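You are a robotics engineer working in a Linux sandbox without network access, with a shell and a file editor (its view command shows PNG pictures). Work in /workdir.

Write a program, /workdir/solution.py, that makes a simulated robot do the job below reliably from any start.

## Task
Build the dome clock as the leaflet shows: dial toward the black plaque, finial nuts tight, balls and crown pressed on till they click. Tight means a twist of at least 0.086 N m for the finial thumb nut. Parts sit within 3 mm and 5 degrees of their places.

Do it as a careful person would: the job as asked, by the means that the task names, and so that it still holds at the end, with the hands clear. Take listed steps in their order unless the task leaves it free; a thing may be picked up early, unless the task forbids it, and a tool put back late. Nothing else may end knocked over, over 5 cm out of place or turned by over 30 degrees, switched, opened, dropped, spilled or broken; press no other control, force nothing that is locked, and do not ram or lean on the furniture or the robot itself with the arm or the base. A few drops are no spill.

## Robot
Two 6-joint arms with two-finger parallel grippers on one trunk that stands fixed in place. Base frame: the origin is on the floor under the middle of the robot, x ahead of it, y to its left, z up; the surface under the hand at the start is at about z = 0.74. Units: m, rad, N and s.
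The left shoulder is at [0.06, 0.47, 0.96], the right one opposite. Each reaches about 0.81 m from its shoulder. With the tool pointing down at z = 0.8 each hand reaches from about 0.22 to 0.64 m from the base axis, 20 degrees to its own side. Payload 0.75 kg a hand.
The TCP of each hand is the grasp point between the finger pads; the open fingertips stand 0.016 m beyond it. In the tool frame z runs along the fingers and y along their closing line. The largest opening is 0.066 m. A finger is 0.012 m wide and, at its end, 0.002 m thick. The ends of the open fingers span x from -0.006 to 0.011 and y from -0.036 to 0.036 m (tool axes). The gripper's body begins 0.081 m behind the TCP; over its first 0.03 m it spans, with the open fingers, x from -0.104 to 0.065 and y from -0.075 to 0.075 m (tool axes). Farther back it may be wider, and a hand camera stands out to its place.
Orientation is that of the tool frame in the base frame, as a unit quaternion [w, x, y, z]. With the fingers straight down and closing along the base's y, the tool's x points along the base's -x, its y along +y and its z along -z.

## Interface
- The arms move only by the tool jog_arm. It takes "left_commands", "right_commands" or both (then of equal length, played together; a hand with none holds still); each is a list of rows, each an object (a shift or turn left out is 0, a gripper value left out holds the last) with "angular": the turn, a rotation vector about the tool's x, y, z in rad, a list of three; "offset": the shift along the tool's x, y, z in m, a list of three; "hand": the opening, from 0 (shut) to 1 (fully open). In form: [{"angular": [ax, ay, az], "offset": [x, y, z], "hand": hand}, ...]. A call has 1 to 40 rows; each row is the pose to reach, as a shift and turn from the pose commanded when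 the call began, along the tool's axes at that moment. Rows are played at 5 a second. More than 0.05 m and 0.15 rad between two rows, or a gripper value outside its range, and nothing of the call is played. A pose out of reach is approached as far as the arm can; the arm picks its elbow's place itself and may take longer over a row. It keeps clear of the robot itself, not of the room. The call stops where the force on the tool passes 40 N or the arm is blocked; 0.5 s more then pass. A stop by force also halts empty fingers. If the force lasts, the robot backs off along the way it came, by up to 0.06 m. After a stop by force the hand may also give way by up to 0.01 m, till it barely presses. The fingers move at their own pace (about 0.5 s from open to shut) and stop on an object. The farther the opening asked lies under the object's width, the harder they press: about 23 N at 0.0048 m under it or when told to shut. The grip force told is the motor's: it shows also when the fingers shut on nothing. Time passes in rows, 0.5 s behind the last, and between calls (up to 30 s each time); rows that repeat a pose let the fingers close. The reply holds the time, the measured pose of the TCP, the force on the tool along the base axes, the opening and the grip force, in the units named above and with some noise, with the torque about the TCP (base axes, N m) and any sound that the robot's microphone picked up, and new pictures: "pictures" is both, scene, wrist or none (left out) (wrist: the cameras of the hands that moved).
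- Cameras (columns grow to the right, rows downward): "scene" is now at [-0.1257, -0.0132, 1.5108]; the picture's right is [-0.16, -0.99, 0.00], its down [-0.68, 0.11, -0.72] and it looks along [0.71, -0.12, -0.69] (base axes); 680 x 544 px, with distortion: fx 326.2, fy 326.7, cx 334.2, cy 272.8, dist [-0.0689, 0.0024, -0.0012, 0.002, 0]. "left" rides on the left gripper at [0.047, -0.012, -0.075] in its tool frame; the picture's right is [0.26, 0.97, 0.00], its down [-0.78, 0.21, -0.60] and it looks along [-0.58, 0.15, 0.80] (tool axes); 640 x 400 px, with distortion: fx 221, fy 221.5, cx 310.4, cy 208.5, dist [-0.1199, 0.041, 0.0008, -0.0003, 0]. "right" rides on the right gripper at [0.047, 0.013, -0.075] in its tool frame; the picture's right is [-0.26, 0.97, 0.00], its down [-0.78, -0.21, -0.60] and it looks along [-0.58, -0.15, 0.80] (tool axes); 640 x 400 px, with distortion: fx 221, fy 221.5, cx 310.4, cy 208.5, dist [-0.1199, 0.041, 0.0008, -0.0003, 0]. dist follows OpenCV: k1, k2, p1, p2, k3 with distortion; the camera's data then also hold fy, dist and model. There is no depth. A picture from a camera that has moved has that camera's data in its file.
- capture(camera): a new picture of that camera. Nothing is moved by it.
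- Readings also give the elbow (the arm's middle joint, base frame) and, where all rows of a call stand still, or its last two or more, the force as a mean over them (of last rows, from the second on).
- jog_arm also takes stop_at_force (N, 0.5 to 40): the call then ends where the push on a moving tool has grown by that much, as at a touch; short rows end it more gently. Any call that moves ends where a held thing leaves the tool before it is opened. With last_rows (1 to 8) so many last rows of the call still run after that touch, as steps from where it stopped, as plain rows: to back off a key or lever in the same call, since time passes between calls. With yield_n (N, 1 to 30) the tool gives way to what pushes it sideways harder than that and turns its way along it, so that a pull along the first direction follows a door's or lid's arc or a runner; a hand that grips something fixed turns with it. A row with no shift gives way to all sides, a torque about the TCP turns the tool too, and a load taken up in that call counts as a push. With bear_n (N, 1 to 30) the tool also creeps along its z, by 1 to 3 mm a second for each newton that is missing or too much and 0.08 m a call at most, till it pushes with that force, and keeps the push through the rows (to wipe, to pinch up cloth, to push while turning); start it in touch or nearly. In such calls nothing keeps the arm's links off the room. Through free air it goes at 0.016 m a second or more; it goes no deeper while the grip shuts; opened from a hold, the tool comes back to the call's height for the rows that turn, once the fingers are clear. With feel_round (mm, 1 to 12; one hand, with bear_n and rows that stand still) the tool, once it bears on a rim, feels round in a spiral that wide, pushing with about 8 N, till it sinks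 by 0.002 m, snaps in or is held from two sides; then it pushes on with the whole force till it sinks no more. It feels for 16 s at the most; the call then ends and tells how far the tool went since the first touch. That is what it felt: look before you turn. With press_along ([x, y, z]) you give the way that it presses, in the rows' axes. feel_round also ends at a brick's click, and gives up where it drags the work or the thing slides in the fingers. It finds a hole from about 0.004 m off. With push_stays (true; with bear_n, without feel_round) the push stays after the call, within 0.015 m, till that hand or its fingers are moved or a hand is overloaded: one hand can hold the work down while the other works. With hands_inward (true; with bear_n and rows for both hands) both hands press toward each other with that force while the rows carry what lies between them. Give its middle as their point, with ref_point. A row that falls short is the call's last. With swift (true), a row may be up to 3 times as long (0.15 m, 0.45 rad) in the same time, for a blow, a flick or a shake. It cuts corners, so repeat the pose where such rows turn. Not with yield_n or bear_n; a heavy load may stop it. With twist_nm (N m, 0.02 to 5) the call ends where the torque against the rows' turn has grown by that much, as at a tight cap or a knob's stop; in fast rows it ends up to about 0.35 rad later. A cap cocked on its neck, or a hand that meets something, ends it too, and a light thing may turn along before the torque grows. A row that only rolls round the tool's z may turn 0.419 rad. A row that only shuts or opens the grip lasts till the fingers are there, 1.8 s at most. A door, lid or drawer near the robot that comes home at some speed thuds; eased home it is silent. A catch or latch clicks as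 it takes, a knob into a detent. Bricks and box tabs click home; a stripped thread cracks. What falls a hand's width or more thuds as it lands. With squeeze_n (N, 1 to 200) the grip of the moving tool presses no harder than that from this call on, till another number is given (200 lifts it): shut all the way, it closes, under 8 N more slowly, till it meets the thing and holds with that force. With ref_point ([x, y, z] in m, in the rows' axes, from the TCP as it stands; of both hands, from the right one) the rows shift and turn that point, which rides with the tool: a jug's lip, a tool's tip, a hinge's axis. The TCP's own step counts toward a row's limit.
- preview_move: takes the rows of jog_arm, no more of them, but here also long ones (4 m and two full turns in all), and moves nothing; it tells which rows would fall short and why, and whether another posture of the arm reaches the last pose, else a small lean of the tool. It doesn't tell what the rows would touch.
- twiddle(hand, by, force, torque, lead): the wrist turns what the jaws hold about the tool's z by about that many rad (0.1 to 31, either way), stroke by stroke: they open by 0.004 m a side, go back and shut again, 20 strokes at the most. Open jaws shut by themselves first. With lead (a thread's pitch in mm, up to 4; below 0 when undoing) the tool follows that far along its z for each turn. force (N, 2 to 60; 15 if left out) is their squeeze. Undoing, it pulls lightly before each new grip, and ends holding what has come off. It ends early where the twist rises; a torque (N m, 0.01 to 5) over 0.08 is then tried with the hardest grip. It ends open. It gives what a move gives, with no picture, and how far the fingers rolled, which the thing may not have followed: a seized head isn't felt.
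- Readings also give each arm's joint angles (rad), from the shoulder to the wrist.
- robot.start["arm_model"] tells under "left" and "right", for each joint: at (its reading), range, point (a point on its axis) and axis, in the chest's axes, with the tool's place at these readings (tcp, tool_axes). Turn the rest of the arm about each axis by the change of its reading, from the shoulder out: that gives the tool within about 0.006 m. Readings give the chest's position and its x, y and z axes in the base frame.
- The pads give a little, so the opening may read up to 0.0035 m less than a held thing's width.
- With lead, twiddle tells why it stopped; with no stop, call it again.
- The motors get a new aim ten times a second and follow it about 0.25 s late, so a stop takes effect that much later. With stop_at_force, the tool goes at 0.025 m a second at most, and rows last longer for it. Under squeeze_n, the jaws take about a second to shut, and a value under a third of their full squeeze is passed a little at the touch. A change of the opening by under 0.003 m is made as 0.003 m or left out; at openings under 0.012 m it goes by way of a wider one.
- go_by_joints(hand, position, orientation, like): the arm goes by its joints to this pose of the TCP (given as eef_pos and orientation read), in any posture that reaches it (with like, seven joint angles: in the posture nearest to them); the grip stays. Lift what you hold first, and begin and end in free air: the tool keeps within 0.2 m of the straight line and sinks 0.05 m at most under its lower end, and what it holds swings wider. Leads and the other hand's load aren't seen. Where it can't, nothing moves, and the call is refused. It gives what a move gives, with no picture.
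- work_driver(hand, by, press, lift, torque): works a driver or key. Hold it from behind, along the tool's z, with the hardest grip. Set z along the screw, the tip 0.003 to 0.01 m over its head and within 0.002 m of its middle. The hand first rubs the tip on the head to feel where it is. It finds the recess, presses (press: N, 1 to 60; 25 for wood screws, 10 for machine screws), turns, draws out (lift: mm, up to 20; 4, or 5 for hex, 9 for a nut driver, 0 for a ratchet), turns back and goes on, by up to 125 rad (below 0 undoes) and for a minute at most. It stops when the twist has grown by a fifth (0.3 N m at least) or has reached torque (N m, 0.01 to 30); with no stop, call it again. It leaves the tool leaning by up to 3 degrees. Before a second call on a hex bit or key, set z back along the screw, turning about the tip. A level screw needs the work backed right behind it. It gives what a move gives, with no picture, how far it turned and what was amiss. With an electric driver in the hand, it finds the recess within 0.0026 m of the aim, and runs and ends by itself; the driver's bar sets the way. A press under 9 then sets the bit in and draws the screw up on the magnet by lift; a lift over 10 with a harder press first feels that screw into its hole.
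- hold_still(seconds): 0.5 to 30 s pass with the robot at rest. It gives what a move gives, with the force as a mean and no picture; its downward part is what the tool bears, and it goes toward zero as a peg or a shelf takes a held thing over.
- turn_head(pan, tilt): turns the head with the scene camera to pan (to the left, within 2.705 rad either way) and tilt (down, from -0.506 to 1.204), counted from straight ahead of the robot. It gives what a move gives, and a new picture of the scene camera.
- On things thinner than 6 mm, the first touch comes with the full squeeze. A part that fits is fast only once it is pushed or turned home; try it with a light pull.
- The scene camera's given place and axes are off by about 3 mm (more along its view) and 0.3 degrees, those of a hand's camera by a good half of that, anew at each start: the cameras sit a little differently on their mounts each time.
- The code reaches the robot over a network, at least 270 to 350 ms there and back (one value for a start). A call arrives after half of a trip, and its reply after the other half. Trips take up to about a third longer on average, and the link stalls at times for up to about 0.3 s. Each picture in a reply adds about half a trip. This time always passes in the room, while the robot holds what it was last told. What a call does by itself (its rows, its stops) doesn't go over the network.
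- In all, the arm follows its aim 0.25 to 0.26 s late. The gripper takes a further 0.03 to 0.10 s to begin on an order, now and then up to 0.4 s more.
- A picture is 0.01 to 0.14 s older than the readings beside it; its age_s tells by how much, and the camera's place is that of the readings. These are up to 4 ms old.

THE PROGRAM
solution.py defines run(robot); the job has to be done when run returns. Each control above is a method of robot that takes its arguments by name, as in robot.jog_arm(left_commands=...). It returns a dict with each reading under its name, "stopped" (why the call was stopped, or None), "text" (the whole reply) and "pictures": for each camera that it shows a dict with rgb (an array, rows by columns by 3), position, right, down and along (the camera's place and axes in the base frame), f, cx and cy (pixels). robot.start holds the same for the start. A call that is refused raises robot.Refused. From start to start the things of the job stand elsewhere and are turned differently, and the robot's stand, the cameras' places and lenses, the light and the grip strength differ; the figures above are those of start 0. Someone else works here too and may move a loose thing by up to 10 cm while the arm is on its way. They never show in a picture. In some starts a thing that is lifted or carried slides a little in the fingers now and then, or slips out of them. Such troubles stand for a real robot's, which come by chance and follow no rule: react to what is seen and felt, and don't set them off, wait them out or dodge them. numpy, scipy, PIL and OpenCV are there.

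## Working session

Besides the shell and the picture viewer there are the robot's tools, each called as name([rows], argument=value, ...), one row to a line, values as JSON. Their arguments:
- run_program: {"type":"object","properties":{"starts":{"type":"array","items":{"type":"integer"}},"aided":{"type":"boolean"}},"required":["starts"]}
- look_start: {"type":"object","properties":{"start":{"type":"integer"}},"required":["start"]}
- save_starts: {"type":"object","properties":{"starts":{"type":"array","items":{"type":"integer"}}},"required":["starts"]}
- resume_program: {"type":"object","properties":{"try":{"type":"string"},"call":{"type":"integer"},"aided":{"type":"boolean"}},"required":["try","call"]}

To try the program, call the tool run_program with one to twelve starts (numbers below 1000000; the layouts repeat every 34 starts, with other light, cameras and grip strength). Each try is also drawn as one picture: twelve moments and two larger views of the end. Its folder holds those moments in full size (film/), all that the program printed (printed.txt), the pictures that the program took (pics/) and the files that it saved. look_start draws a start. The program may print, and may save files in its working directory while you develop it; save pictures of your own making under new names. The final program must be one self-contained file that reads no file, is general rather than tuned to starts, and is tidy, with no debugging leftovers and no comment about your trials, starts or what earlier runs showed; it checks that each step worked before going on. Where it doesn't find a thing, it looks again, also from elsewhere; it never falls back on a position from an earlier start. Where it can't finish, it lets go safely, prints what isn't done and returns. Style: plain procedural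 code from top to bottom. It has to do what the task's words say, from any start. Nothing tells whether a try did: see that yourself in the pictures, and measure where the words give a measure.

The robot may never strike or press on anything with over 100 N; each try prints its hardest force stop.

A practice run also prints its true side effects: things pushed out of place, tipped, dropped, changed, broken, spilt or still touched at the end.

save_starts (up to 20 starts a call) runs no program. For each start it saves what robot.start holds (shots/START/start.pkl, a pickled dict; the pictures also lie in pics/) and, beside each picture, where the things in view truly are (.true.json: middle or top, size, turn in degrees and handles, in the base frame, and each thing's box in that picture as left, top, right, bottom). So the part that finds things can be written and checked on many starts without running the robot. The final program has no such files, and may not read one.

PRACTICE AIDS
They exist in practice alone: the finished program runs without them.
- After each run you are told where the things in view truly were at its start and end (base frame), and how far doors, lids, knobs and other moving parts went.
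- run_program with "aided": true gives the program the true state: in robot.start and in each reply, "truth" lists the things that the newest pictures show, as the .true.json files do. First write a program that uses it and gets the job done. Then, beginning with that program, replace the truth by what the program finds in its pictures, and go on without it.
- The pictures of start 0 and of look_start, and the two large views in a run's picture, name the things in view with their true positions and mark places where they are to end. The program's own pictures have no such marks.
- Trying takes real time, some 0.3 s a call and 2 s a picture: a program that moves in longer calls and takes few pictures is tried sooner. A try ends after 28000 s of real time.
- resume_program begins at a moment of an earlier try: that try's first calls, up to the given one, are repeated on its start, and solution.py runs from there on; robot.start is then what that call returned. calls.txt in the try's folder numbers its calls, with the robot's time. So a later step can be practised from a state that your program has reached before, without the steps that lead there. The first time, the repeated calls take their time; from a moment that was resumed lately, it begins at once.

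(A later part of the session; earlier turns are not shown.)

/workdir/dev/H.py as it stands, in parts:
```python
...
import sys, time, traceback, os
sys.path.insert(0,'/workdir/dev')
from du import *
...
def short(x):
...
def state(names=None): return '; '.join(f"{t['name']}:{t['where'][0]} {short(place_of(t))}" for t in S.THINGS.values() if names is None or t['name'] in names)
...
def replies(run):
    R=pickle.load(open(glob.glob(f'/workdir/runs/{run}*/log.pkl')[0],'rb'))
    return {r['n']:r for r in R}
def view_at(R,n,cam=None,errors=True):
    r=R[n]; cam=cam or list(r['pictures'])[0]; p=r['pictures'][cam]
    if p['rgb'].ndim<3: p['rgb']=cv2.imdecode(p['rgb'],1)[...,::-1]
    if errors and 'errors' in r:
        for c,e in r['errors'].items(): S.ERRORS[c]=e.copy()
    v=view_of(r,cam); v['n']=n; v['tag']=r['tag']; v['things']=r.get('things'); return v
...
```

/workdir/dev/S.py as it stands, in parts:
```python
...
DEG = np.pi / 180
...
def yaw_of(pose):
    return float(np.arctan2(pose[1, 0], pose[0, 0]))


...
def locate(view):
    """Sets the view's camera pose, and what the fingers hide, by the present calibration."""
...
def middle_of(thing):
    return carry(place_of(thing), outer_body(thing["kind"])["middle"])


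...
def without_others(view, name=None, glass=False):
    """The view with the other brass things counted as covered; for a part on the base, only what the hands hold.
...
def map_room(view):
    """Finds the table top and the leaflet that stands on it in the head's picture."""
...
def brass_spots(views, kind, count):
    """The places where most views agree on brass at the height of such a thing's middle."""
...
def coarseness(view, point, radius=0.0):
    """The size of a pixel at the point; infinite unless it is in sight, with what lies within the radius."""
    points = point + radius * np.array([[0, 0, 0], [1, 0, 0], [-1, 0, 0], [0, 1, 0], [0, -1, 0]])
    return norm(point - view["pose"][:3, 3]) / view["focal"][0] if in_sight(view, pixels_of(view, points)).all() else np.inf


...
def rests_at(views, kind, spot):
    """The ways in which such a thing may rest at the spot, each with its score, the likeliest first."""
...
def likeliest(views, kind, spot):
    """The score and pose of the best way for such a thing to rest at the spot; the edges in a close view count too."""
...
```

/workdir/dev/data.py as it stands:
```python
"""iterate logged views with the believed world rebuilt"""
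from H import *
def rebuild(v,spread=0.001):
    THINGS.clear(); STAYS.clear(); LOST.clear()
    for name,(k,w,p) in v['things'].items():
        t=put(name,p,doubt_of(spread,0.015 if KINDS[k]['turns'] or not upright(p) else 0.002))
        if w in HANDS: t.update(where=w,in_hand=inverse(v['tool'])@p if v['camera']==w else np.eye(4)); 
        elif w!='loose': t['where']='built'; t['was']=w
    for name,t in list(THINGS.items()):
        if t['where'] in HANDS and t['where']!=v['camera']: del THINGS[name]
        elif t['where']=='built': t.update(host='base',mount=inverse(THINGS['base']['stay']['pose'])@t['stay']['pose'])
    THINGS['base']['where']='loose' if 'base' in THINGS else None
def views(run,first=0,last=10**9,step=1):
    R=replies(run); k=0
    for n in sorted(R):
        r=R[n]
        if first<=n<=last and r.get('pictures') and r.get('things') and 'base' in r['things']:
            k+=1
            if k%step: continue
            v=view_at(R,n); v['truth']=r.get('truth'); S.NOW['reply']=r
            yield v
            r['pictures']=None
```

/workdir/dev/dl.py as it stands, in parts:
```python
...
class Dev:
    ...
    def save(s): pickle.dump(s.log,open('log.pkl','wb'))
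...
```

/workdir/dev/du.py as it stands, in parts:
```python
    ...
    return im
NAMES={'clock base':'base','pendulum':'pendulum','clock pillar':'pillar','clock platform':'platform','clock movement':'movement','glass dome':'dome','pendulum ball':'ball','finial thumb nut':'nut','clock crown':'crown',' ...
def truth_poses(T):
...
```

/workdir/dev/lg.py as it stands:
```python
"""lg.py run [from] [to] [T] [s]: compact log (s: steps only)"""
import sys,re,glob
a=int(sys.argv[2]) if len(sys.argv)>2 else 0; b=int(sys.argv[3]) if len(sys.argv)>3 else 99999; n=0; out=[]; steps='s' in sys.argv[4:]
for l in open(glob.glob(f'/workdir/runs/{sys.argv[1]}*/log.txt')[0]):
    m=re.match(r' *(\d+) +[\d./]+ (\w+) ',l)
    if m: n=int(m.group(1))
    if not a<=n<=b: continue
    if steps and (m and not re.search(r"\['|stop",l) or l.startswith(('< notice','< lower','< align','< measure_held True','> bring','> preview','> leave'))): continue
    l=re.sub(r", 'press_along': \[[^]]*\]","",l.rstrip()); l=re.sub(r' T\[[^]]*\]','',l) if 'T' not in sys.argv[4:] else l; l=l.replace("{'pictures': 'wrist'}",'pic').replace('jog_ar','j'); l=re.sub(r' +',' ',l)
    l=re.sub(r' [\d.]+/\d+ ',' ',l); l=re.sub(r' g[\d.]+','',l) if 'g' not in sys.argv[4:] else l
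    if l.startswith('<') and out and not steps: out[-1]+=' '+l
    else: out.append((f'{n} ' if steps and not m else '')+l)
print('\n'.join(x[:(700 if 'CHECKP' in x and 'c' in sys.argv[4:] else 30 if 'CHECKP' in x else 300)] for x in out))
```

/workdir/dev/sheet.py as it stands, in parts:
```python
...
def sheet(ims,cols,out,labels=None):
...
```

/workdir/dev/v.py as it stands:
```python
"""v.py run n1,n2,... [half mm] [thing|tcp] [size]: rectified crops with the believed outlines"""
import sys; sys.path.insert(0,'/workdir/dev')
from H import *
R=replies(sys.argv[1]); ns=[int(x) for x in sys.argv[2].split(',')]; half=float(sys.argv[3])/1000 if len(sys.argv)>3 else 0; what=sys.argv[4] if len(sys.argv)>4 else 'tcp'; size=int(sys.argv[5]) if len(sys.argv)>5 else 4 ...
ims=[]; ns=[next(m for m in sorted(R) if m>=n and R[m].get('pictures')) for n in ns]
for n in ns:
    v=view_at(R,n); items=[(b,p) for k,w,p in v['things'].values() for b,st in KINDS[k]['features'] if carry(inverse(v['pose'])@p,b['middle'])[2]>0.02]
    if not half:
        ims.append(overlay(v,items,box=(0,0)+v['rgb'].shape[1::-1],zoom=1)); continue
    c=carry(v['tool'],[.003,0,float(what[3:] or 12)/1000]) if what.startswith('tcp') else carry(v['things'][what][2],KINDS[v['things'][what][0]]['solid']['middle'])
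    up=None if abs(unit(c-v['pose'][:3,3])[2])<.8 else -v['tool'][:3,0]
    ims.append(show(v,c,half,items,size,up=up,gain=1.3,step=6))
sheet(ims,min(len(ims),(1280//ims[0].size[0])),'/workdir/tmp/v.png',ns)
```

View /workdir/runs/038_start332/film.png

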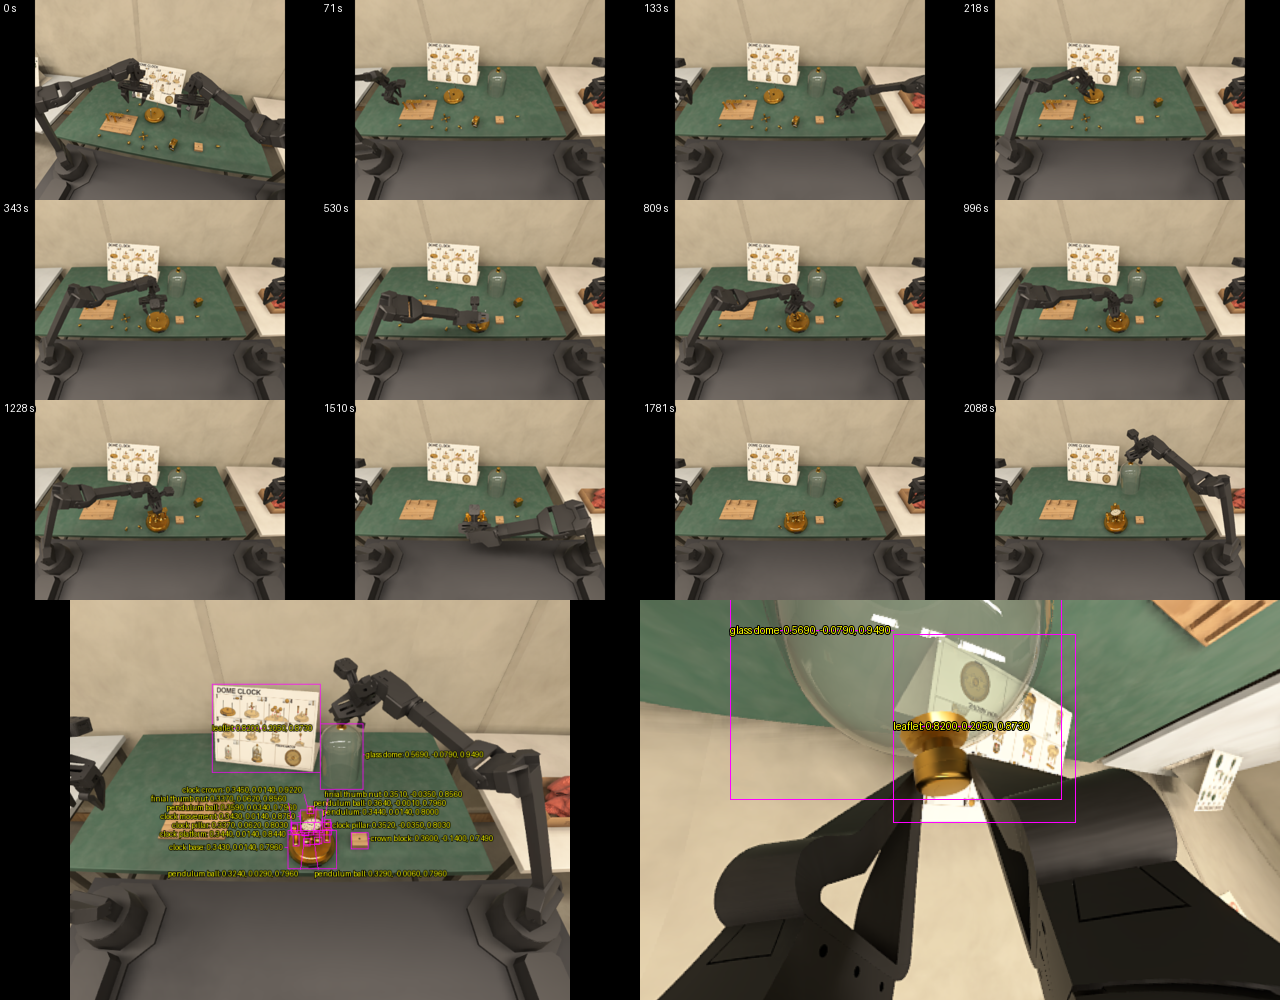

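```bash
cd /workdir; cat > tmp/q.py <<'E'
import sys; sys.path.insert(0,'/workdir/dev')
from H import *
R=replies('038_start314')
for n in sorted(R):
    r=R[n]
    if 560<n<800 and r.get('things') and r.get('truth'):
        b=r['things']['base'][2]; T=r['truth']
        print(n,np.round(b[:2,3]*1e3,1),round(yaw_of(b)/DEG,1),[(t['name'][6:9],t['centre'][:2],t['yaw'],t['tilt']) for t in T if t['name'] in('clock base','clock platform')],[t['centre'][:2] for t in T if 'pillar' in t['name']])
E
python tmp/q.py | cut -c1-220| head -24;  python dev/v.py 038_start314 639,654,656,666 80 base 480
```

```text
563 [308.7 -10.5] -56.4 [('bas', [0.304, -0.013], -56.0, 0), ('pla', [0.458, 0.465], -90.0, 0)] [[0.4, 0.5], [0.4, 0.444]]
571 [308.7 -10.5] -56.4 [('bas', [0.304, -0.013], -56.0, 0), ('pla', [0.458, 0.465], -90.0, 0)] [[0.4, 0.5], [0.398, 0.444]]
573 [308.7 -10.5] -56.4 [('bas', [0.304, -0.013], -56.0, 0), ('pla', [0.458, 0.465], -90.0, 0)] [[0.4, 0.5], [0.276, 0.028]]
575 [308.7 -10.5] -56.4 [('bas', [0.304, -0.013], -56.0, 0), ('pla', [0.458, 0.465], -90.0, 0)] [[0.4, 0.5], [0.276, 0.028]]
593 [308.7 -10.5] -56.4 [('bas', [0.304, -0.013], -56.0, 0), ('pla', [0.458, 0.465], -90.0, 0)] [[0.4, 0.5], [0.277, 0.028]]
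595 [308.1 -10. ] -56.4 [('bas', [0.304, -0.013], -56.0, 0), ('pla', [0.458, 0.465], -90.0, 0)] [[0.4, 0.5], [0.277, 0.028]]
598 [308.1 -10. ] -56.4 [('bas', [0.304, -0.013], -56.0, 0), ('pla', [0.458, 0.465], -90.0, 0)] [[0.4, 0.5], [0.277, 0.028]]
606 [308. -10.] -56.4 [('bas', [0.304, -0.013], -56.0, 0), ('pla', [0.458, 0.465], -90.0, 0)] [[0.399, 0.501], [0.277, 0.028]]
608 [308. -10.] -56.4 [('bas', [0.304, -0.013], -56.0, 0), ('pla', [0.458, 0.465], -90.0, 0)] [[0.328, -0.054], [0.277, 0.028]]
610 [308. -10.] -56.3 [('bas', [0.304, -0.013], -56.0, 0), ('pla', [0.458, 0.465], -90.0, 0)] [[0.331, -0.053], [0.277, 0.028]]
629 [308.1  -9.8] -56.3 [('bas', [0.304, -0.013], -56.0, 0), ('pla', [0.458, 0.465], -90.0, 0)] [[0.332, -0.053], [0.277, 0.028]]
631 [308.1  -9.8] -56.3 [('bas', [0.304, -0.013], -56.0, 0), ('pla', [0.458, 0.465], -90.0, 0)] [[0.332, -0.053], [0.277, 0.028]]
634 [308.1  -9.8] -56.3 [('bas', [0.304, -0.013], -56.0, 0), ('pla', [0.458, 0.465], -90.0, 0)] [[0.332, -0.053], [0.277, 0.028]]
636 [308.1  -9.8] -56.3 [('bas', [0.304, -0.013], -56.0, 0), ('pla', [0.458, 0.465], -90.0, 0)] [[0.332, -0.053], [0.277, 0.028]]
639 [308.2 -10.2] -53.9 [('bas', [0.304, -0.013], -56.0, 0), ('pla', [0.458, 0.465], -90.0, 0)] [[0.332, -0.053], [0.277, 0.028]]
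641 [308.4 -10. ] -53.7 [('bas', [0.304, -0.013], -56.0, 0), ('pla', [0.458, 0.465], -90.0, 0)] [[0.332, -0.053], [0.277, 0.028]]
644 [308.4 -10. ] -53.7 [('bas', [0.304, -0.013], -56.0, 0), ('pla', [0.458, 0.465], -90.0, 0)] [[0.332, -0.053], [0.277, 0.028]]
652 [308.4  -9.9] -53.7 [('bas', [0.304, -0.013], -56.0, 0), ('pla', [0.456, 0.465], -90.0, 0)] [[0.332, -0.053], [0.277, 0.028]]
654 [308.4  -9.9] -53.7 [('bas', [0.304, -0.013], -56.0, 0), ('pla', [0.302, -0.013], -54.0, 1)] [[0.332, -0.053], [0.277, 0.028]]
656 [308.4 -10. ] -53.7 [('bas', [0.304, -0.013], -56.0, 0), ('pla', [0.304, -0.012], -54.0, 1)] [[0.332, -0.053], [0.277, 0.028]]
666 [308.5 -10. ] -53.7 [('bas', [0.304, -0.013], -56.0, 0), ('pla', [0.305, -0.013], -54.0, 0)] [[0.332, -0.053], [0.277, 0.028]]
675 [308.7 -10.2] -53.7 [('bas', [0.304, -0.013], -56.0, 0), ('pla', [0.305, -0.014], -54.0, 0)] [[0.332, -0.053], [0.277, 0.028]]
686 [308.5 -10.3] -53.6 [('bas', [0.304, -0.013], -56.0, 0), ('pla', [0.306, -0.013], -54.0, 8)] [[0.332, -0.053], [0.277, 0.028]]
697 [308.6 -10.1] -53.5 [('bas', [0.304, -0.013], -56.0, 0), ('pla', [0.304, -0.012], -54.0, 0)] [[0.332, -0.053], [0.277, 0.028]]
```

View /workdir/tmp/v.png

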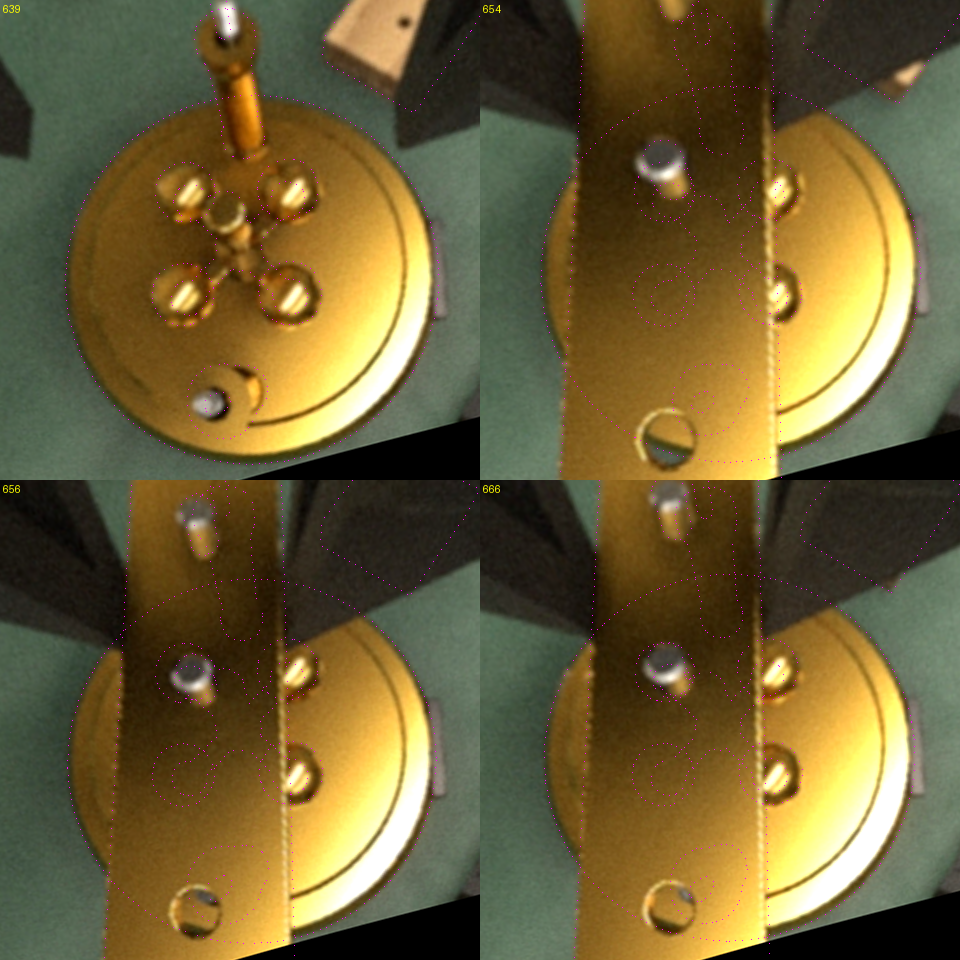

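```bash
cd /workdir; python dev/lg.py 038_start328 0 66 s c | cut -c1-900 | grep -v "go_by" | head -30
```

```text
0 ## finding the parts
22 < find_rods base:l [526.7 80.8 740.2]y-88.3t0.0
22 > search [9]
22 < find pillar 1:l [466.9 325. 748. ]y0.0t0.0; pillar 2:l [462.4 380.8 747.9]y0.0t0.0
22 < find platform:l [523.1 350.8 759.4]y94.2t0.0
22 < find movement:l [303.7 -95.3 740. ]y-73.7t0.0
22 < find pendulum:l [510.5 518.4 739.9]y64.4t0.0
22 < find dome:l [ 527.3 -300. 739.7]y0.0t0.0
22 < find ball 1:l [278.5 263.5 740.1]y-0.0t0.0; ball 2:l [309.3 128.9 739.8]y0.0t0.0; ball 3:l [ 381.3 -108.7 740. ]y0.0t0.0; ball 4:l [232.6 121.7 739.9]y0.0t0.0; nut 1:l [ 543.2 -161.5 748. ]y-172.4t90.0; nut 2:l [540.8 413.2 756. ]y-8.3t90.0; crown:l [444.5 -27.1 748.4]y73.2t90.0
27 < find pillar 1:l [463.7 380.9 748. ]y-0.0t0.1; pillar 2:l [467.9 324.9 747.9]y0.0t0.0
30 < find platform:l [567.1 123.2 740. ]y150.0t0.0
32 < find platform:l [566.8 125.1 740. ]y150.0t0.0
35 < find platform:l [566.8 125.2 740. ]y150.0t0.0
39 < find movement:l [303.9 -95.2 740. ]y-73.2t0.0
42 < find pendulum:l [511.7 517.5 739.9]y64.1t0.0
45 < find dome:l [ 527.5 -299.1 739.6]y0.0t0.0
57 < find ball 1:l [278.9 263.3 740.2]y-0.0t0.0; ball 2:l [232.3 121.6 740. ]y-0.0t0.0; ball 3:l [309.2 128.7 739.8]y0.0t0.0; ball 4:l [ 381.1 -108.4 740. ]y-0.0t0.0; nut 1:l [ 541.7 -161.3 747.8]y-2.2t90.0; nut 2:l [331.9 -21.2 748. ]y-16.4t90.0; crown:l [444. -27.5 748.6]y-76.5t90.0
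57 > check_front movement
59 < front_evidence 0.91
59 < check_front movement:l [303.7 -95.2 740. ]y-73.0t0.0
59 CHECKPOINT 0 59 | base:l [526.3 80.8 741.3]y-88.5t0.1; board:l [469.9 295.7 740. ]y-85.9t0.1; block:l [ 312.1 -238.7 740. ]y179.7t0.0; pillar 1:l [463.9 380.4 747.7]y0.0t0.1; pillar 2:l [467.9 324.4 747.7]y0.0t0.0; platform:l [566.8 125.2 740. ]y150.0t0.0; movement:l [303.7 -95.2 740. ]y-73.0t0.0; pendulum:l [511.6 517.2 739.9]y64.1t0.0; dome:l [ 527.3 -298.5 739.4]y0.0t0.0; ball 1:l [278.9 263.1 740.1]y-0.0t0.0; ball 2:l [232.4 121.6 740. ]y-0.0t0.0; ball 3:l [309.1 128.6 739.9]y0.0t0.0; ball 4:l [ 381.1 -108.3 740. ]y-0.0t0.0; nut 1:l [ 541.6 -161.1 747.9]y-3.0t90.0; nut 2:l [331.9 -21.3 748. ]y-20.6t90.0; crown:l [443.9 -27.5 748.6]y-75.5t90.0
59 ## placing the base
59 !! 59 At placing the base: the platform can't be moved out of the base's way.
59 > stand_back
60 > take_stock
62 > search [1]
62 !! 62 At placing the base: the platform can't be moved out of the base's way.
62 > stand_back
62 > take_stock
63 > search [1]
```

```bash
cd /workdir; cat > tmp/q.py <<'E'
import sys; sys.path.insert(0,'/workdir/dev')
from data import *
run='038_start328'
R=replies(run)
sc=[n for n in sorted(R) if 'scene' in (R[n].get('pictures') or {}) and n>0][0]
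head=view_at(R,sc,'scene')
V=list(views(run,1,30)); rebuild(V[-1]); locate(head); map_room(head); V=[head]+[v for v in V if v['camera']!='scene']
print([v['n'] for v in V]); print(state())
del THINGS['platform']
for v in V: locate(v)
C=[without_others(v,glass=True) for v in V]
for s in brass_spots(C,'platform',8):
    o=rests_at(C,'platform',s)[0]; l=likeliest(C,'platform',s); print(np.round(s,3),round(o[0],2),short(o[1]),round(l[0],2),short(l[1]),np.round([1e3*coarseness(v,middle_of({'kind':'platform','where':'loose','stay':{'pose':o[1]}})) for v in C],1))
ims=[]
for v in C[-3:]:
    im=v['rgb'].clip(0,255).astype(np.uint8).copy(); im[v['covered']>0]//=3; im[(v['brass']>.5)&(v['covered']==0)]=(255,0,255); ims.append(im)
sheet(ims,2,'tmp/v.png',[v['n'] for v in C[-3:]])
E
python tmp/q.py
```

```text
[5, 7, 9, 11, 13, 16, 18, 20, 22, 25, 27, 30]
base:l [526.9  81.2 740.9]y-88.3t0.1; board:l [469.8 296.2 740. ]y94.2t0.0; block:l [ 312.4 -239.   740. ]y179.4t0.0; platform:l [524.1 350.3 759.6]y94.0t0.0; movement:l [304.1 -95.3 740.1]y-73.6t0.0; pendulum:l [511.2 517.9 739.8]y64.4t0.0; dome:l [ 527.3 -299.3  739.7]y0.0t0.0; ball 1:l [279.  263.4 740.1]y-0.0t0.0; ball 2:l [309.7 129.  739.9]y0.0t0.0; ball 3:l [ 381.5 -108.4  740. ]y0.0t0.0; ball 4:l [232.9 121.7 740. ]y0.0t0.0; nut 1:l [ 543.3 -161.3  748. ]y-170.8t90.0; nut 2:l [538.9 412.4 755.9]y-5.9t90.0; crown:l [444.6 -26.8 748.4]y-56.9t90.0; pillar 1:l [463.7 380.9 748. ]y-0.0t0.1; pillar 2:l [467.9 324.9 747.9]y0.0t0.0
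[0.53 0.32] 0.7 [527.9 344.  759.5]y90.0t0.0 0.47 [527.3 345.  759.5]y90.2t0.0 [inf 1.8 1.7 inf 2.1 inf 4.  inf inf 0.9 0.9 0.7]
[0.53 0.37] 0.75 [528.8 355.3 759.5]y90.0t0.0 0.46 [528.9 356.5 759.5]y87.7t0.0 [inf 1.8 1.7 inf 2.1 inf 4.  inf inf 0.9 0.9 0.7]
[0.55 0.14] 0.74 [569.1 124.1 740. ]y150.0t0.0 0.74 [569.1 124.1 740. ]y150.0t0.0 [inf inf inf inf inf inf inf inf inf 1.3 inf inf]
[ 0.31 -0.25] 0.05 [ 311. -243.  740.]y90.0t0.0 0.05 [ 311. -243.  740.]y90.0t0.0 [2.7 inf 3.6 inf inf 1.8 inf 1.7 1.8 inf inf 3.2]Traceback (most recent call last):
  File "/workdir/tmp/q.py", line 17, in <module>
    sheet(ims,2,'tmp/v.png',[v['n'] for v in C[-3:]])
    ~~~~~^^^^^^^^^^^^^^^^^^^^^^^^^^^^^^^^^^^^^^^^^^^^
  File "/workdir/dev/sheet.py", line 4, in sheet
    w=max(i.size[0] for i in ims);h=max(i.size[1] for i in ims)
  File "/workdir/dev/sheet.py", line 4, in <genexpr>
    w=max(i.size[0] for i in ims);h=max(i.size[1] for i in ims)
          ~~~~~~^^^
TypeError: 'int' object is not subscriptable
```

```bash
cd /workdir; for a in "329 838 851" "332 960 974" "333 922 936"; do set -- $a; python dev/lg.py 038_start$1 $2 $3 T | cut -c1-150; done
```

```text
 838 j1 R [390.3 -52.5 870.7] F[-0.6, -1.0, -0.5] T[0.06, 0.02, 0.06] w0.0
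 839 j1 R [389.9 -52.8 870.8] F[-2.8, -3.8, -1.3] T[0.02, 0.01, 0.05] w0.0
 840 j1 R [390. -51.8 870.5] F[-2.0, -0.5, -0.1] T[0.0, -0.01, 0.06] w0.0
 841 j1 R [389.9 -52.2 870.8] F[-2.6, -2.6, -0.4] T[0.09, -0.06, 0.08] w0.0
 842 j1 R [389.8 -51.6 870.7] F[0.5, 1.3, 1.9] T[0.02, 0.02, 0.07] w0.0
 843 j1 R [389.4 -51.5 870.7] F[-2.6, -2.4, -0.5] T[0.06, 0.01, 0.04] w0.0
 844 j1 R [388.7 -51.5 870.7] F[-2.0, -2.0, 0.5] T[0.06, -0.04, 0.05] w0.0
 845 j2 R [390.3 -51.4 873.8] F[-2.0, -1.6, -0.7] T[-0.03, 0.0, -0.01] w25.9
 846 j9 R [392.6 -49.7 874.8] F[1.3, 1.7, 0.5] T[-0.06, -0.05, -0.07] w25.9
 847 j2 R [389.3 -50.8 875.5] F[-1.6, -1.0, -1.1] T[0.02, -0.09, 0.0] w25.9
 848 j2 R [389.4 -50.7 875.8] F[-1.3, -1.5, -0.9] T[0.02, -0.05, -0.01] w25.9
 849 j2 R [389.4 -50.7 876.1] F[-2.3, -0.4, -0.3] T[0.03, -0.03, 0.01] w25.9
 850 j2 R [389.5 -50.6 876.3] F[-0.3, 1.5, -1.0] T[0.0, -0.01, 0.0] w25.9
 851 j2 R [390.2 -52.5 876.5] F[-1.6, -1.9, 0.3] T[0.04, -0.02, 0.01] w8.4
!! 851 At the nuts: the fingers have lost the nut.
> stand_back
 960 j4 R [360.2 -31. 860.8] F[-1.0, -2.0, 0.4] T[0.38, -0.1, 0.13] w14.1 {'twist_nm': 0.2}
 961 j4 R [355.7 -29.3 860.8] F[-1.8, 0.0, 0.4] T[-0.01, -0.24, 0.06] w14.1 {'twist_nm': 0.2}
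 962 j2 R [355.8 -29. 860.8] F[0.5, 1.1, -1.9] T[0.03, 0.0, -0.05] w26.1
 963 j13 R [355.7 -29.7 861.3] F[1.1, 2.6, -0.5] T[-0.09, -0.01, -0.05] w26.1
 964 j2 R [355.8 -31. 861.3] F[-0.9, -1.8, -1.1] T[0.08, 0.02, 0.02] w26.1
 965 j2 R [354.6 -30.4 861.9] F[-1.9, -3.0, -0.8] T[0.21, -0.04, 0.02] w14.7
 966 j2 R [354.7 -30.5 861.8] F[-0.7, -2.6, -0.1] T[0.2, -0.03, 0.05] w14.7
 967 j4 R [352.4 -27.7 861.4] F[-0.6, 1.7, 0.1] T[0.32, -0.24, 0.04] w14.4 {'twist_nm': 0.2}
 968 j4 R [350.3 -27.9 860.7] F[-2.8, -3.2, -0.2] T[0.13, -0.33, 0.0] w14.6 {'twist_nm': 0.2} stopped in row 3 (right hand): the torque grew by the am
 969 j2 R [351.4 -25.8 867.4] F[1.1, 0.4, -2.5] T[0.0, -0.05, -0.01] w26.6
 970 j2 R [352. -29. 869.5] F[-1.0, -2.7, 0.0] T[0.02, -0.02, -0.04] w26.6
 971 j2 R [352.5 -28.5 872.6] F[-1.5, -3.9, -0.6] T[0.02, -0.01, -0.06] w26.6
 972 j2 R [352.7 -27.6 875.2] F[-1.2, -2.3, -0.3] T[0.02, 0.01, -0.08] w26.6
 973 j2 R [352.5 -28. 877.3] F[-1.8, -2.9, -0.8] T[0.04, 0.01, -0.08] w26.6
 974 j2 R [352. -29.1 877.8] F[-1.7, -4.3, -0.1] T[0.03, -0.01, -0.05] w8.3
!! 974 At the nuts: the fingers have lost the nut.
> stand_back
 922 j2 R [310.9 -49. 861.8] F[0.4, 1.6, -1.6] T[-0.02, -0.06, 0.06] w25.7
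 923 j2 R [311.2 -48.5 861.9] F[2.5, 5.0, 0.1] T[-0.05, 0.01, -0.03] w25.7
 924 j2 R [311. -48.3 861.7] F[2.3, 4.6, 0.4] T[-0.24, -0.11, -0.01] w14.6
 925 j2 R [310.9 -48.2 861.7] F[1.8, 4.5, 0.1] T[-0.12, -0.09, 0.03] w14.6
 926 j4 R [310.9 -47.9 861.5] F[0.9, 1.8, -0.3] T[0.24, -0.08, 0.07] w14.6 {'twist_nm': 0.2}
 927 j4 R [311. -47.8 861.1] F[1.6, 3.1, 0.2] T[-0.12, -0.31, 0.06] w14.6 {'twist_nm': 0.2}
 928 j4 R [310.8 -48.1 861. ] F[1.4, 3.1, -0.1] T[-0.13, -0.06, 0.05] w14.5 {'twist_nm': 0.2}
 929 j4 R [307.4 -46.6 860.6] F[1.9, 1.2, 2.5] T[-0.04, -0.06, -0.01] w14.1 {'twist_nm': 0.2} stopped in row 4 (right hand): the torque grew by the am
 930 j2 R [307.7 -45.1 871.3] F[2.0, 3.1, -1.2] T[-0.05, 0.0, -0.05] w26.2
 931 j6 R [308.5 -44.7 873. ] F[0.9, 2.6, -1.3] T[0.01, 0.06, -0.02] w26.2
 932 j2 R [308.6 -47.9 873.1] F[-1.1, -0.2, -1.4] T[0.06, -0.01, 0.04] w26.2
 933 j2 R [308.7 -47.9 873.3] F[-0.8, -1.8, -0.9] T[-0.01, -0.01, 0.08] w26.2
 934 j2 R [308.7 -47.8 873.4] F[-0.4, -0.2, -0.3] T[0.04, -0.01, 0.03] w26.2
 935 j2 R [308.8 -47.7 873.6] F[-0.9, 0.4, -1.0] T[0.02, 0.02, 0.06] w26.2
 936 j2 R [307. -47.4 874. ] F[-1.9, -1.0, 0.4] T[0.08, -0.1, 0.0] w8.3
!! 936 At the nuts: the fingers have lost the nut.
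> stand_back
```

```bash
cd /workdir; python dev/lg.py 038_start327 905 960 s | cut -c1-200 | head -40; python dev/lg.py 038_start334 560 650 s | cut -c1-200 | head -50
```

```text
905 > set_down nut 1 <r c0.8 lean15 lean15>
905 REFUSED go_by_joints it found no way there; nothing moved
918 < refit True [ 453.8 -138. 748. ]y107.5t90.0
920 > take nut 1 <r c2.6 lean50 lean40>
924 < refit True [ 456.5 -156. 748. ]y-78.0t90.0
925 !! 925 At the nuts: the nut is not where it was.
925 > stand_back
931 > take_stock
933 > settle_base 1.0472
945 > examine platform 1.0472
950 < find_turn 2 [310. -11.4 838.3]y-64.0t0.1
950 < examine [310. -11.4 838.3]y-64.0t0.1
950 > search [1]
950 > seat_part nut 1 base [24] 0.0120 0.0600
950 > take nut 1 <r c0.2 lean0 lean0>
953 < refit True [ 453.6 -138. 748. ]y-51.5t90.0
954 !! 954 At the nuts: the nut is not where it was.
954 > stand_back
956 > take_stock
958 > settle_base 1.0472
562 < find_turn 2 [355.3 9.4 768.5]y66.1t0.5
562 < examine [355.3 9.4 768.5]y66.1t0.5
562 CHECKPOINT 3 562 | base:l 
562 ## turning the pendulum true
562 > settle_base 0.4363
571 < find_rods base:l [354.8 9.4 740.4]y-118.8t0.1
571 > examine pendulum 0.3491
576 < find_turn 1 [355.1 9.1 768.6]y65.5t0.9
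580 < find_turn 3 [354.9 9.2 768.4]y65.7t0.4
580 < examine [354.9 9.2 768.4]y65.7t0.4
583 !! 583 At turning the pendulum true: the pendulum is not where it was.
583 > stand_back
585 > take_stock
587 > settle_base 1.0472
598 < find_rods base:l [355. 9.6 740.5]y-119.0t0.1
598 > search [1]
598 > settle_base 0.4363
606 < find_rods base:l [355.1 9.3 740.6]y-119.1t0.1
606 > examine pendulum 0.3491
611 < find_turn 2 [354.7 9.5 768.6]y65.1t2.4
611 < examine [354.7 9.5 768.6]y65.1t2.4
614 !! 614 At turning the pendulum true: the pendulum is not where it was.
614 > stand_back
616 > take_stock
618 > settle_base 1.0472
629 < find_rods base:l [355.1 9.6 740.4]y-120.3t0.1
629 > search [1]
629 > settle_base 0.4363
637 < find_rods base:l [355. 9.3 740.6]y-119.3t0.1
637 > examine pendulum 0.3491
642 < find_turn 2 [354.8 9.2 768.7]y66.4t1.1
642 < examine [354.8 9.2 768.7]y66.4t1.1
```

```bash
cd /workdir; python dev/lg.py 038_start329 818 838 T | cut -c1-150; python dev/lg.py 038_start327 918 975 | grep "pic" | cut -c1-220;  python dev/v.py 038_start327 918,924,925,953,954,975 25 "nut 1" 320; cp tmp/v.png tmp/v1.png; python dev/v.py 038_start334 580,583,614,645 60 pendulum 400
```

```text
 818 j13 R [385.9 -47.1 865. ] F[1.2, 2.0, -0.2] T[-0.04, 0.06, -0.06] w25.5
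 819 j2 R [383.1 -49.6 864.9] F[-3.3, -2.8, 0.0] T[0.01, -0.03, 0.0] w25.5
 820 j2 R [383.7 -50.8 864.8] F[-3.3, -4.1, 0.2] T[0.07, -0.02, 0.09] w14.7
 821 j2 R [383.8 -50.8 864.8] F[1.5, 1.3, 3.4] T[-0.1, 0.03, 0.05] w14.7
 822 j4 R [386.3 -52.7 864.7] F[-1.9, -4.0, -0.2] T[0.04, -0.11, 0.07] w15.0 {'twist_nm': 0.2}
 823 j4 R [388.6 -58.8 865.8] F[-0.9, -1.3, 0.4] T[0.03, 0.03, -0.06] w0.0 {'twist_nm': 0.2} stopped in row 4 (right hand): the held thing left the to
 824 j2 R [390.7 -56.5 867.2] F[2.6, 3.6, -1.6] T[0.01, 0.04, 0.0] w25.9
 825 j2 R [392.4 -53.5 867.3] F[0.1, -0.6, -1.3] T[-0.03, -0.01, 0.04] w25.9
 826 j2 R [392.6 -53.3 867.6] F[-0.7, -1.3, -1.3] T[-0.07, 0.0, 0.01] w25.9
 827 j2 R [392.7 -53.1 868.1] F[-1.2, -1.0, 0.5] T[-0.01, 0.01, 0.0] w25.9
 828 j2 R [392.8 -53. 868.4] F[0.1, 0.0, -1.0] T[-0.06, -0.05, -0.02] w25.9
 829 j2 R [389.9 -51.3 868.9] F[-3.1, -3.0, 0.6] T[0.03, -0.04, -0.01] w14.0
 830 j2 R [390. -51.2 868.9] F[-2.6, -3.2, 0.2] T[0.0, -0.01, -0.02] w14.0
 831 j1 R [389.5 -51.5 868.9] F[-2.7, -3.6, -0.8] T[0.02, 0.0, 0.04] w13.3
 832 j1 R [391. -52.1 870.3] F[1.3, 2.5, 0.8] T[-0.08, 0.0, -0.01] w0.0 stopped in row 1 (right hand): the held thing left the tool; the commanded pos
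 833 j1 R [390.7 -52.5 870.3] F[0.8, -0.4, 0.4] T[-0.05, 0.0, 0.06] w0.0
 834 j1 R [390.5 -52.5 870.3] F[-1.1, -1.3, -0.4] T[0.06, 0.01, 0.05] w0.0
 835 j1 R [390. -53. 870.6] F[-2.8, -3.8, 0.3] T[0.05, 0.01, 0.07] w0.0
 836 j1 R [390.5 -52.9 870.8] F[-1.6, -2.9, -0.9] T[0.08, -0.02, 0.08] w0.0
 837 j1 R [390.5 -52.2 870.7] F[1.0, 0.2, 0.5] T[-0.09, 0.04, 0.08] w0.0
 838 j1 R [390.3 -52.5 870.7] F[-0.6, -1.0, -0.5] T[0.06, 0.02, 0.06] w0.0
 918 j1 R [ 457.7 -137.9 835.6] F[1.7, 1.3, -1.7] w65.7 pic < notice base movement block nut1 < refit True [ 453.8 -138. 748. ]y107.5t90.0
 920 j1 R [317. -59.2 899.2] F[2.2, 3.5, -2.3] w65.7 pic < notice board base movement block nut1
 924 j1 R [ 456.7 -154.6 838.8] F[-4.0, -1.3, 1.3] w65.7 pic < notice board base movement block crown nut1 < notice nut1 < refit True [ 456.5 -156. 748. ]y-78.0t90.0
 935 j1 L [290. 2.9 911.8] F[-1.8, 5.2, -0.1] w65.7 pic
 939 j1 L [381.2 49.8 874.6] F[-5.3, 2.9, 0.0] w65.7 pic
 943 j1 R [296.8 -75.7 896.3] F[-1.4, -3.3, 1.2] w65.7 pic
 945 j1 R [380.5 -72. 874.1] F[-4.3, -2.5, 0.9] w65.7 pic < notice base movement block crown nut1 < notice base block crown < notice board base movement < notice board base movement
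 947 j1 R [320.3 -15.7 914.5] F[0.5, 0.0, -1.6] w65.7 pic < notice base
 950 j1 L [290.8 20.5 905.4] F[-1.4, 2.3, 0.0] w65.7 pic < notice base < notice platform < notice platform < find_turn 2 [310. -11.4 838.3]y-64.0t0.1 < examine [310. -11.4 838.3]y-64.0t0.1
 953 j1 R [ 454.2 -150.9 837.5] F[-3.1, -2.4, 0.1] w65.7 pic < notice block crown < notice nut1 < refit True [ 453.6 -138. 748. ]y-51.5t90.0
 960 j1 L [290.9 3.2 911.9] F[-1.8, 3.7, -0.1] w65.7 pic
 964 j1 L [382.1 49.7 874.7] F[-3.8, 3.5, 1.2] w65.7 pic
 968 j1 R [298. -75.7 895.8] F[-2.1, -2.5, 0.0] w65.7 pic
 970 j1 R [382. -72.5 874.1] F[-3.8, -2.6, 0.6] w65.7 pic < notice base movement block crown nut1 < notice base block crown nut1 < notice board base movement nut1 < notice board base movement block
 972 j1 R [320.9 -16. 913.4] F[0.2, 0.6, -2.1] w65.7 pic < notice base
 975 j1 L [291. 21.6 904.8] F[-1.1, 3.7, 1.2] w65.7 pic < notice base < notice platform < notice platform < find_turn 2 [310.3 -11.5 838.3]y-64.2t0.1 < examine [310.3 -11.5 838.3]y-64.2t0.1Traceback (most recent call last):
  File "/workdir/dev/v.py", line 11, in <module>
    up=None if abs(unit(c-v['pose'][:3,3])[2])<.8 else -v['tool'][:3,0]
                                                        ~^^^^^^^^
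KeyError: 'tool'
```

```bash
cd /workdir; cat dev/v.py; python dev/v.py 038_start327 918,924,953 25 "nut 1" 320; cp tmp/v.png tmp/v1.png; python dev/v.py 038_start334 580,583,614 60 pendulum 320; python -c "
from PIL import Image
a,b=Image.open('tmp/v1.png'),Image.open('tmp/v.png'); c=Image.new('RGB',(max(a.width,b.width),a.height+b.height)); c.paste(a); c.paste(b,(0,a.height)); c.save('tmp/v.png')
import sys; sys.path.insert(0,'dev')
from H import *
R=replies('038_start327')
for n in (918,924,953,1000): print([(t['centre'],t['yaw']) for t in R[n].get('truth',[]) if 'nut' in t['name']])"
```

```text
"""v.py run n1,n2,... [half mm] [thing|tcp] [size]: rectified crops with the believed outlines"""
import sys; sys.path.insert(0,'/workdir/dev')
from H import *
R=replies(sys.argv[1]); ns=[int(x) for x in sys.argv[2].split(',')]; half=float(sys.argv[3])/1000 if len(sys.argv)>3 else 0; what=sys.argv[4] if len(sys.argv)>4 else 'tcp'; size=int(sys.argv[5]) if len(sys.argv)>5 else 400
ims=[]; ns=[next(m for m in sorted(R) if m>=n and R[m].get('pictures')) for n in ns]
for n in ns:
    v=view_at(R,n); items=[(b,p) for k,w,p in v['things'].values() for b,st in KINDS[k]['features'] if carry(inverse(v['pose'])@p,b['middle'])[2]>0.02]
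    if not half:
        ims.append(overlay(v,items,box=(0,0)+v['rgb'].shape[1::-1],zoom=1)); continue
    c=carry(v['tool'],[.003,0,float(what[3:] or 12)/1000]) if what.startswith('tcp') else carry(v['things'][what][2],KINDS[v['things'][what][0]]['solid']['middle'])
    up=None if abs(unit(c-v['pose'][:3,3])[2])<.8 else -v['tool'][:3,0]
    ims.append(show(v,c,half,items,size,up=up,gain=1.3,step=6))
sheet(ims,min(len(ims),(1280//ims[0].size[0])),'/workdir/tmp/v.png',ns)
[([0.455, -0.155, 0.748], -175.0), ([0.287, 0.03, 0.856], -26.0)]
[([0.455, -0.155, 0.748], -175.0), ([0.287, 0.03, 0.856], -26.0)]
[([0.455, -0.155, 0.748], -175.0), ([0.287, 0.03, 0.856], -26.0)]
[([0.33, -0.058, 0.882], -133.0), ([0.287, 0.03, 0.856], -26.0)]Traceback (most recent call last):
  File "/workdir/dev/v.py", line 11, in <module>
    up=None if abs(unit(c-v['pose'][:3,3])[2])<.8 else -v['tool'][:3,0]
                                                        ~^^^^^^^^
KeyError: 'tool'
```

```bash
cd /workdir; sed -i "s/if m>=n and R\[m\].get('pictures'))/if m>=n and R[m].get('pictures') and 'scene' not in R[m]['pictures'])/" dev/v.py; python dev/v.py 038_start327 918,924,953 25 "nut 1" 320; cp tmp/v.png tmp/v1.png; python dev/v.py 038_start334 580,582,613 60 pendulum 320; cat > dev/cat.py <<'E'
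from PIL import Image
a,b=Image.open('/workdir/tmp/v1.png'),Image.open('/workdir/tmp/v.png'); c=Image.new('RGB',(max(a.width,b.width),a.height+b.height)); c.paste(a); c.paste(b,(0,a.height)); c.save('/workdir/tmp/v.png')
E
python dev/cat.py; python dev/lg.py 038_start327 895 920 | cut -c1-200
```

```text
 895 j2 R [496.1 -9.1 837.4] F[-4.5, -3.8, 0.2] w27.6
 896 j4 R [498.5 -11.5 792.5] F[1.1, 1.3, 1.4] w27.6
 897 j1 R [498.4 -11.6 792.1] F[0.9, 0.8, 1.3] w27.6 pic < notice base crown nut1 < refit True [497.1 -12.8 748. ]y-104.4t90.0
 898 j2 R [496.7 -13.5 771.7] F[-5.8, -5.3, 0.6] w27.6
 899 j2 R [498. -9.2 767.7] F[1.2, 1.7, 1.2] w27.6
 900 j3 R [498.8 -8.4 765.8] F[0.6, 1.3, 1.2] w27.6
 901 j2 R [497.2 -11.1 757.5] F[-1.7, -2.5, 0.9] w27.6 < lower True miss [0.7 0.7 0.1]
 902 j2 R [497. -10.9 757.3] F[-2.2, -0.7, 0.3] w14.9
 903 j4 R [498.8 -10.6 773.2] F[6.4, 6.6, -1.9] w14.9
 904 j6 R [497.5 -11.7 840.1] F[-0.2, 0.1, -2.6] w14.9
 905 j1 R [497.8 -11.6 840.6] F[0.1, 0.6, -1.6] w14.9 pic < measure_held True [-4.1 0.3 8.8]y180.0t75.1
> set_down nut 1 <r c0.8 lean15 lean15>
> bring nut 1 <r c0.8 lean15 lean15> [ 457.1 -136.3 748. ]y109.2t90.0
REFUSED go_by_joints it found no way there; nothing moved
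 906 j26 R [471.3 -92.4 832.1] F[4.6, 4.5, -1.1] w14.9
 907 j15 R [ 457.1 -137.5 837.3] F[4.7, 4.2, -2.0] w14.9
 908 j1 R [ 457. -137.5 837.4] F[4.3, 4.4, -0.9] w14.9 pic < notice block crown < measure_held True [-4.3 0.1 8.9]y180.0t74.9
 909 j4 R [ 457.3 -137.9 788.1] F[0.8, 1.1, 0.9] w14.9
 910 j2 R [ 457.7 -137.8 769.2] F[-0.1, 1.3, 0.5] w14.9
 911 j3 R [ 457.2 -138.7 762.9] F[0.6, 0.8, 0.1] w14.9
 912 j2 R [ 456.5 -139.8 759. ] F[-0.5, -0.6, 0.5] w14.9
 913 j2 R [ 456.5 -139.6 757. ] F[-2.6, -1.4, 6.1] w14.9 < lower False miss [1.1 1.6 0.7]
 914 j2 R [ 457.2 -139. 755.5] F[-3.6, -2.5, 4.1] w24.2
 915 j4 R [ 458.5 -138.7 765.8] F[3.8, 4.2, -2.4] w23.9
 916 j6 R [ 457.6 -138.6 834.6] F[0.3, 0.4, -2.2] w23.9
 917 j2 R [ 457.6 -138.1 835.1] F[0.5, 0.6, -2.3] w65.7
 918 j1 R [ 457.7 -137.9 835.6] F[1.7, 1.3, -1.7] w65.7 pic < notice base movement block nut1 < refit True [ 453.8 -138. 748. ]y107.5t90.0
> preview <r c2.6 lean50 lean40>
 919 go_by_0 R [318. -60.1 899. ] F[1.9, 4.0, -1.4] w65.7
 920 j1 R [317. -59.2 899.2] F[2.2, 3.5, -2.3] w65.7 pic < notice board base movement block nut1
> take nut 1 <r c2.6 lean50 lean40>
```

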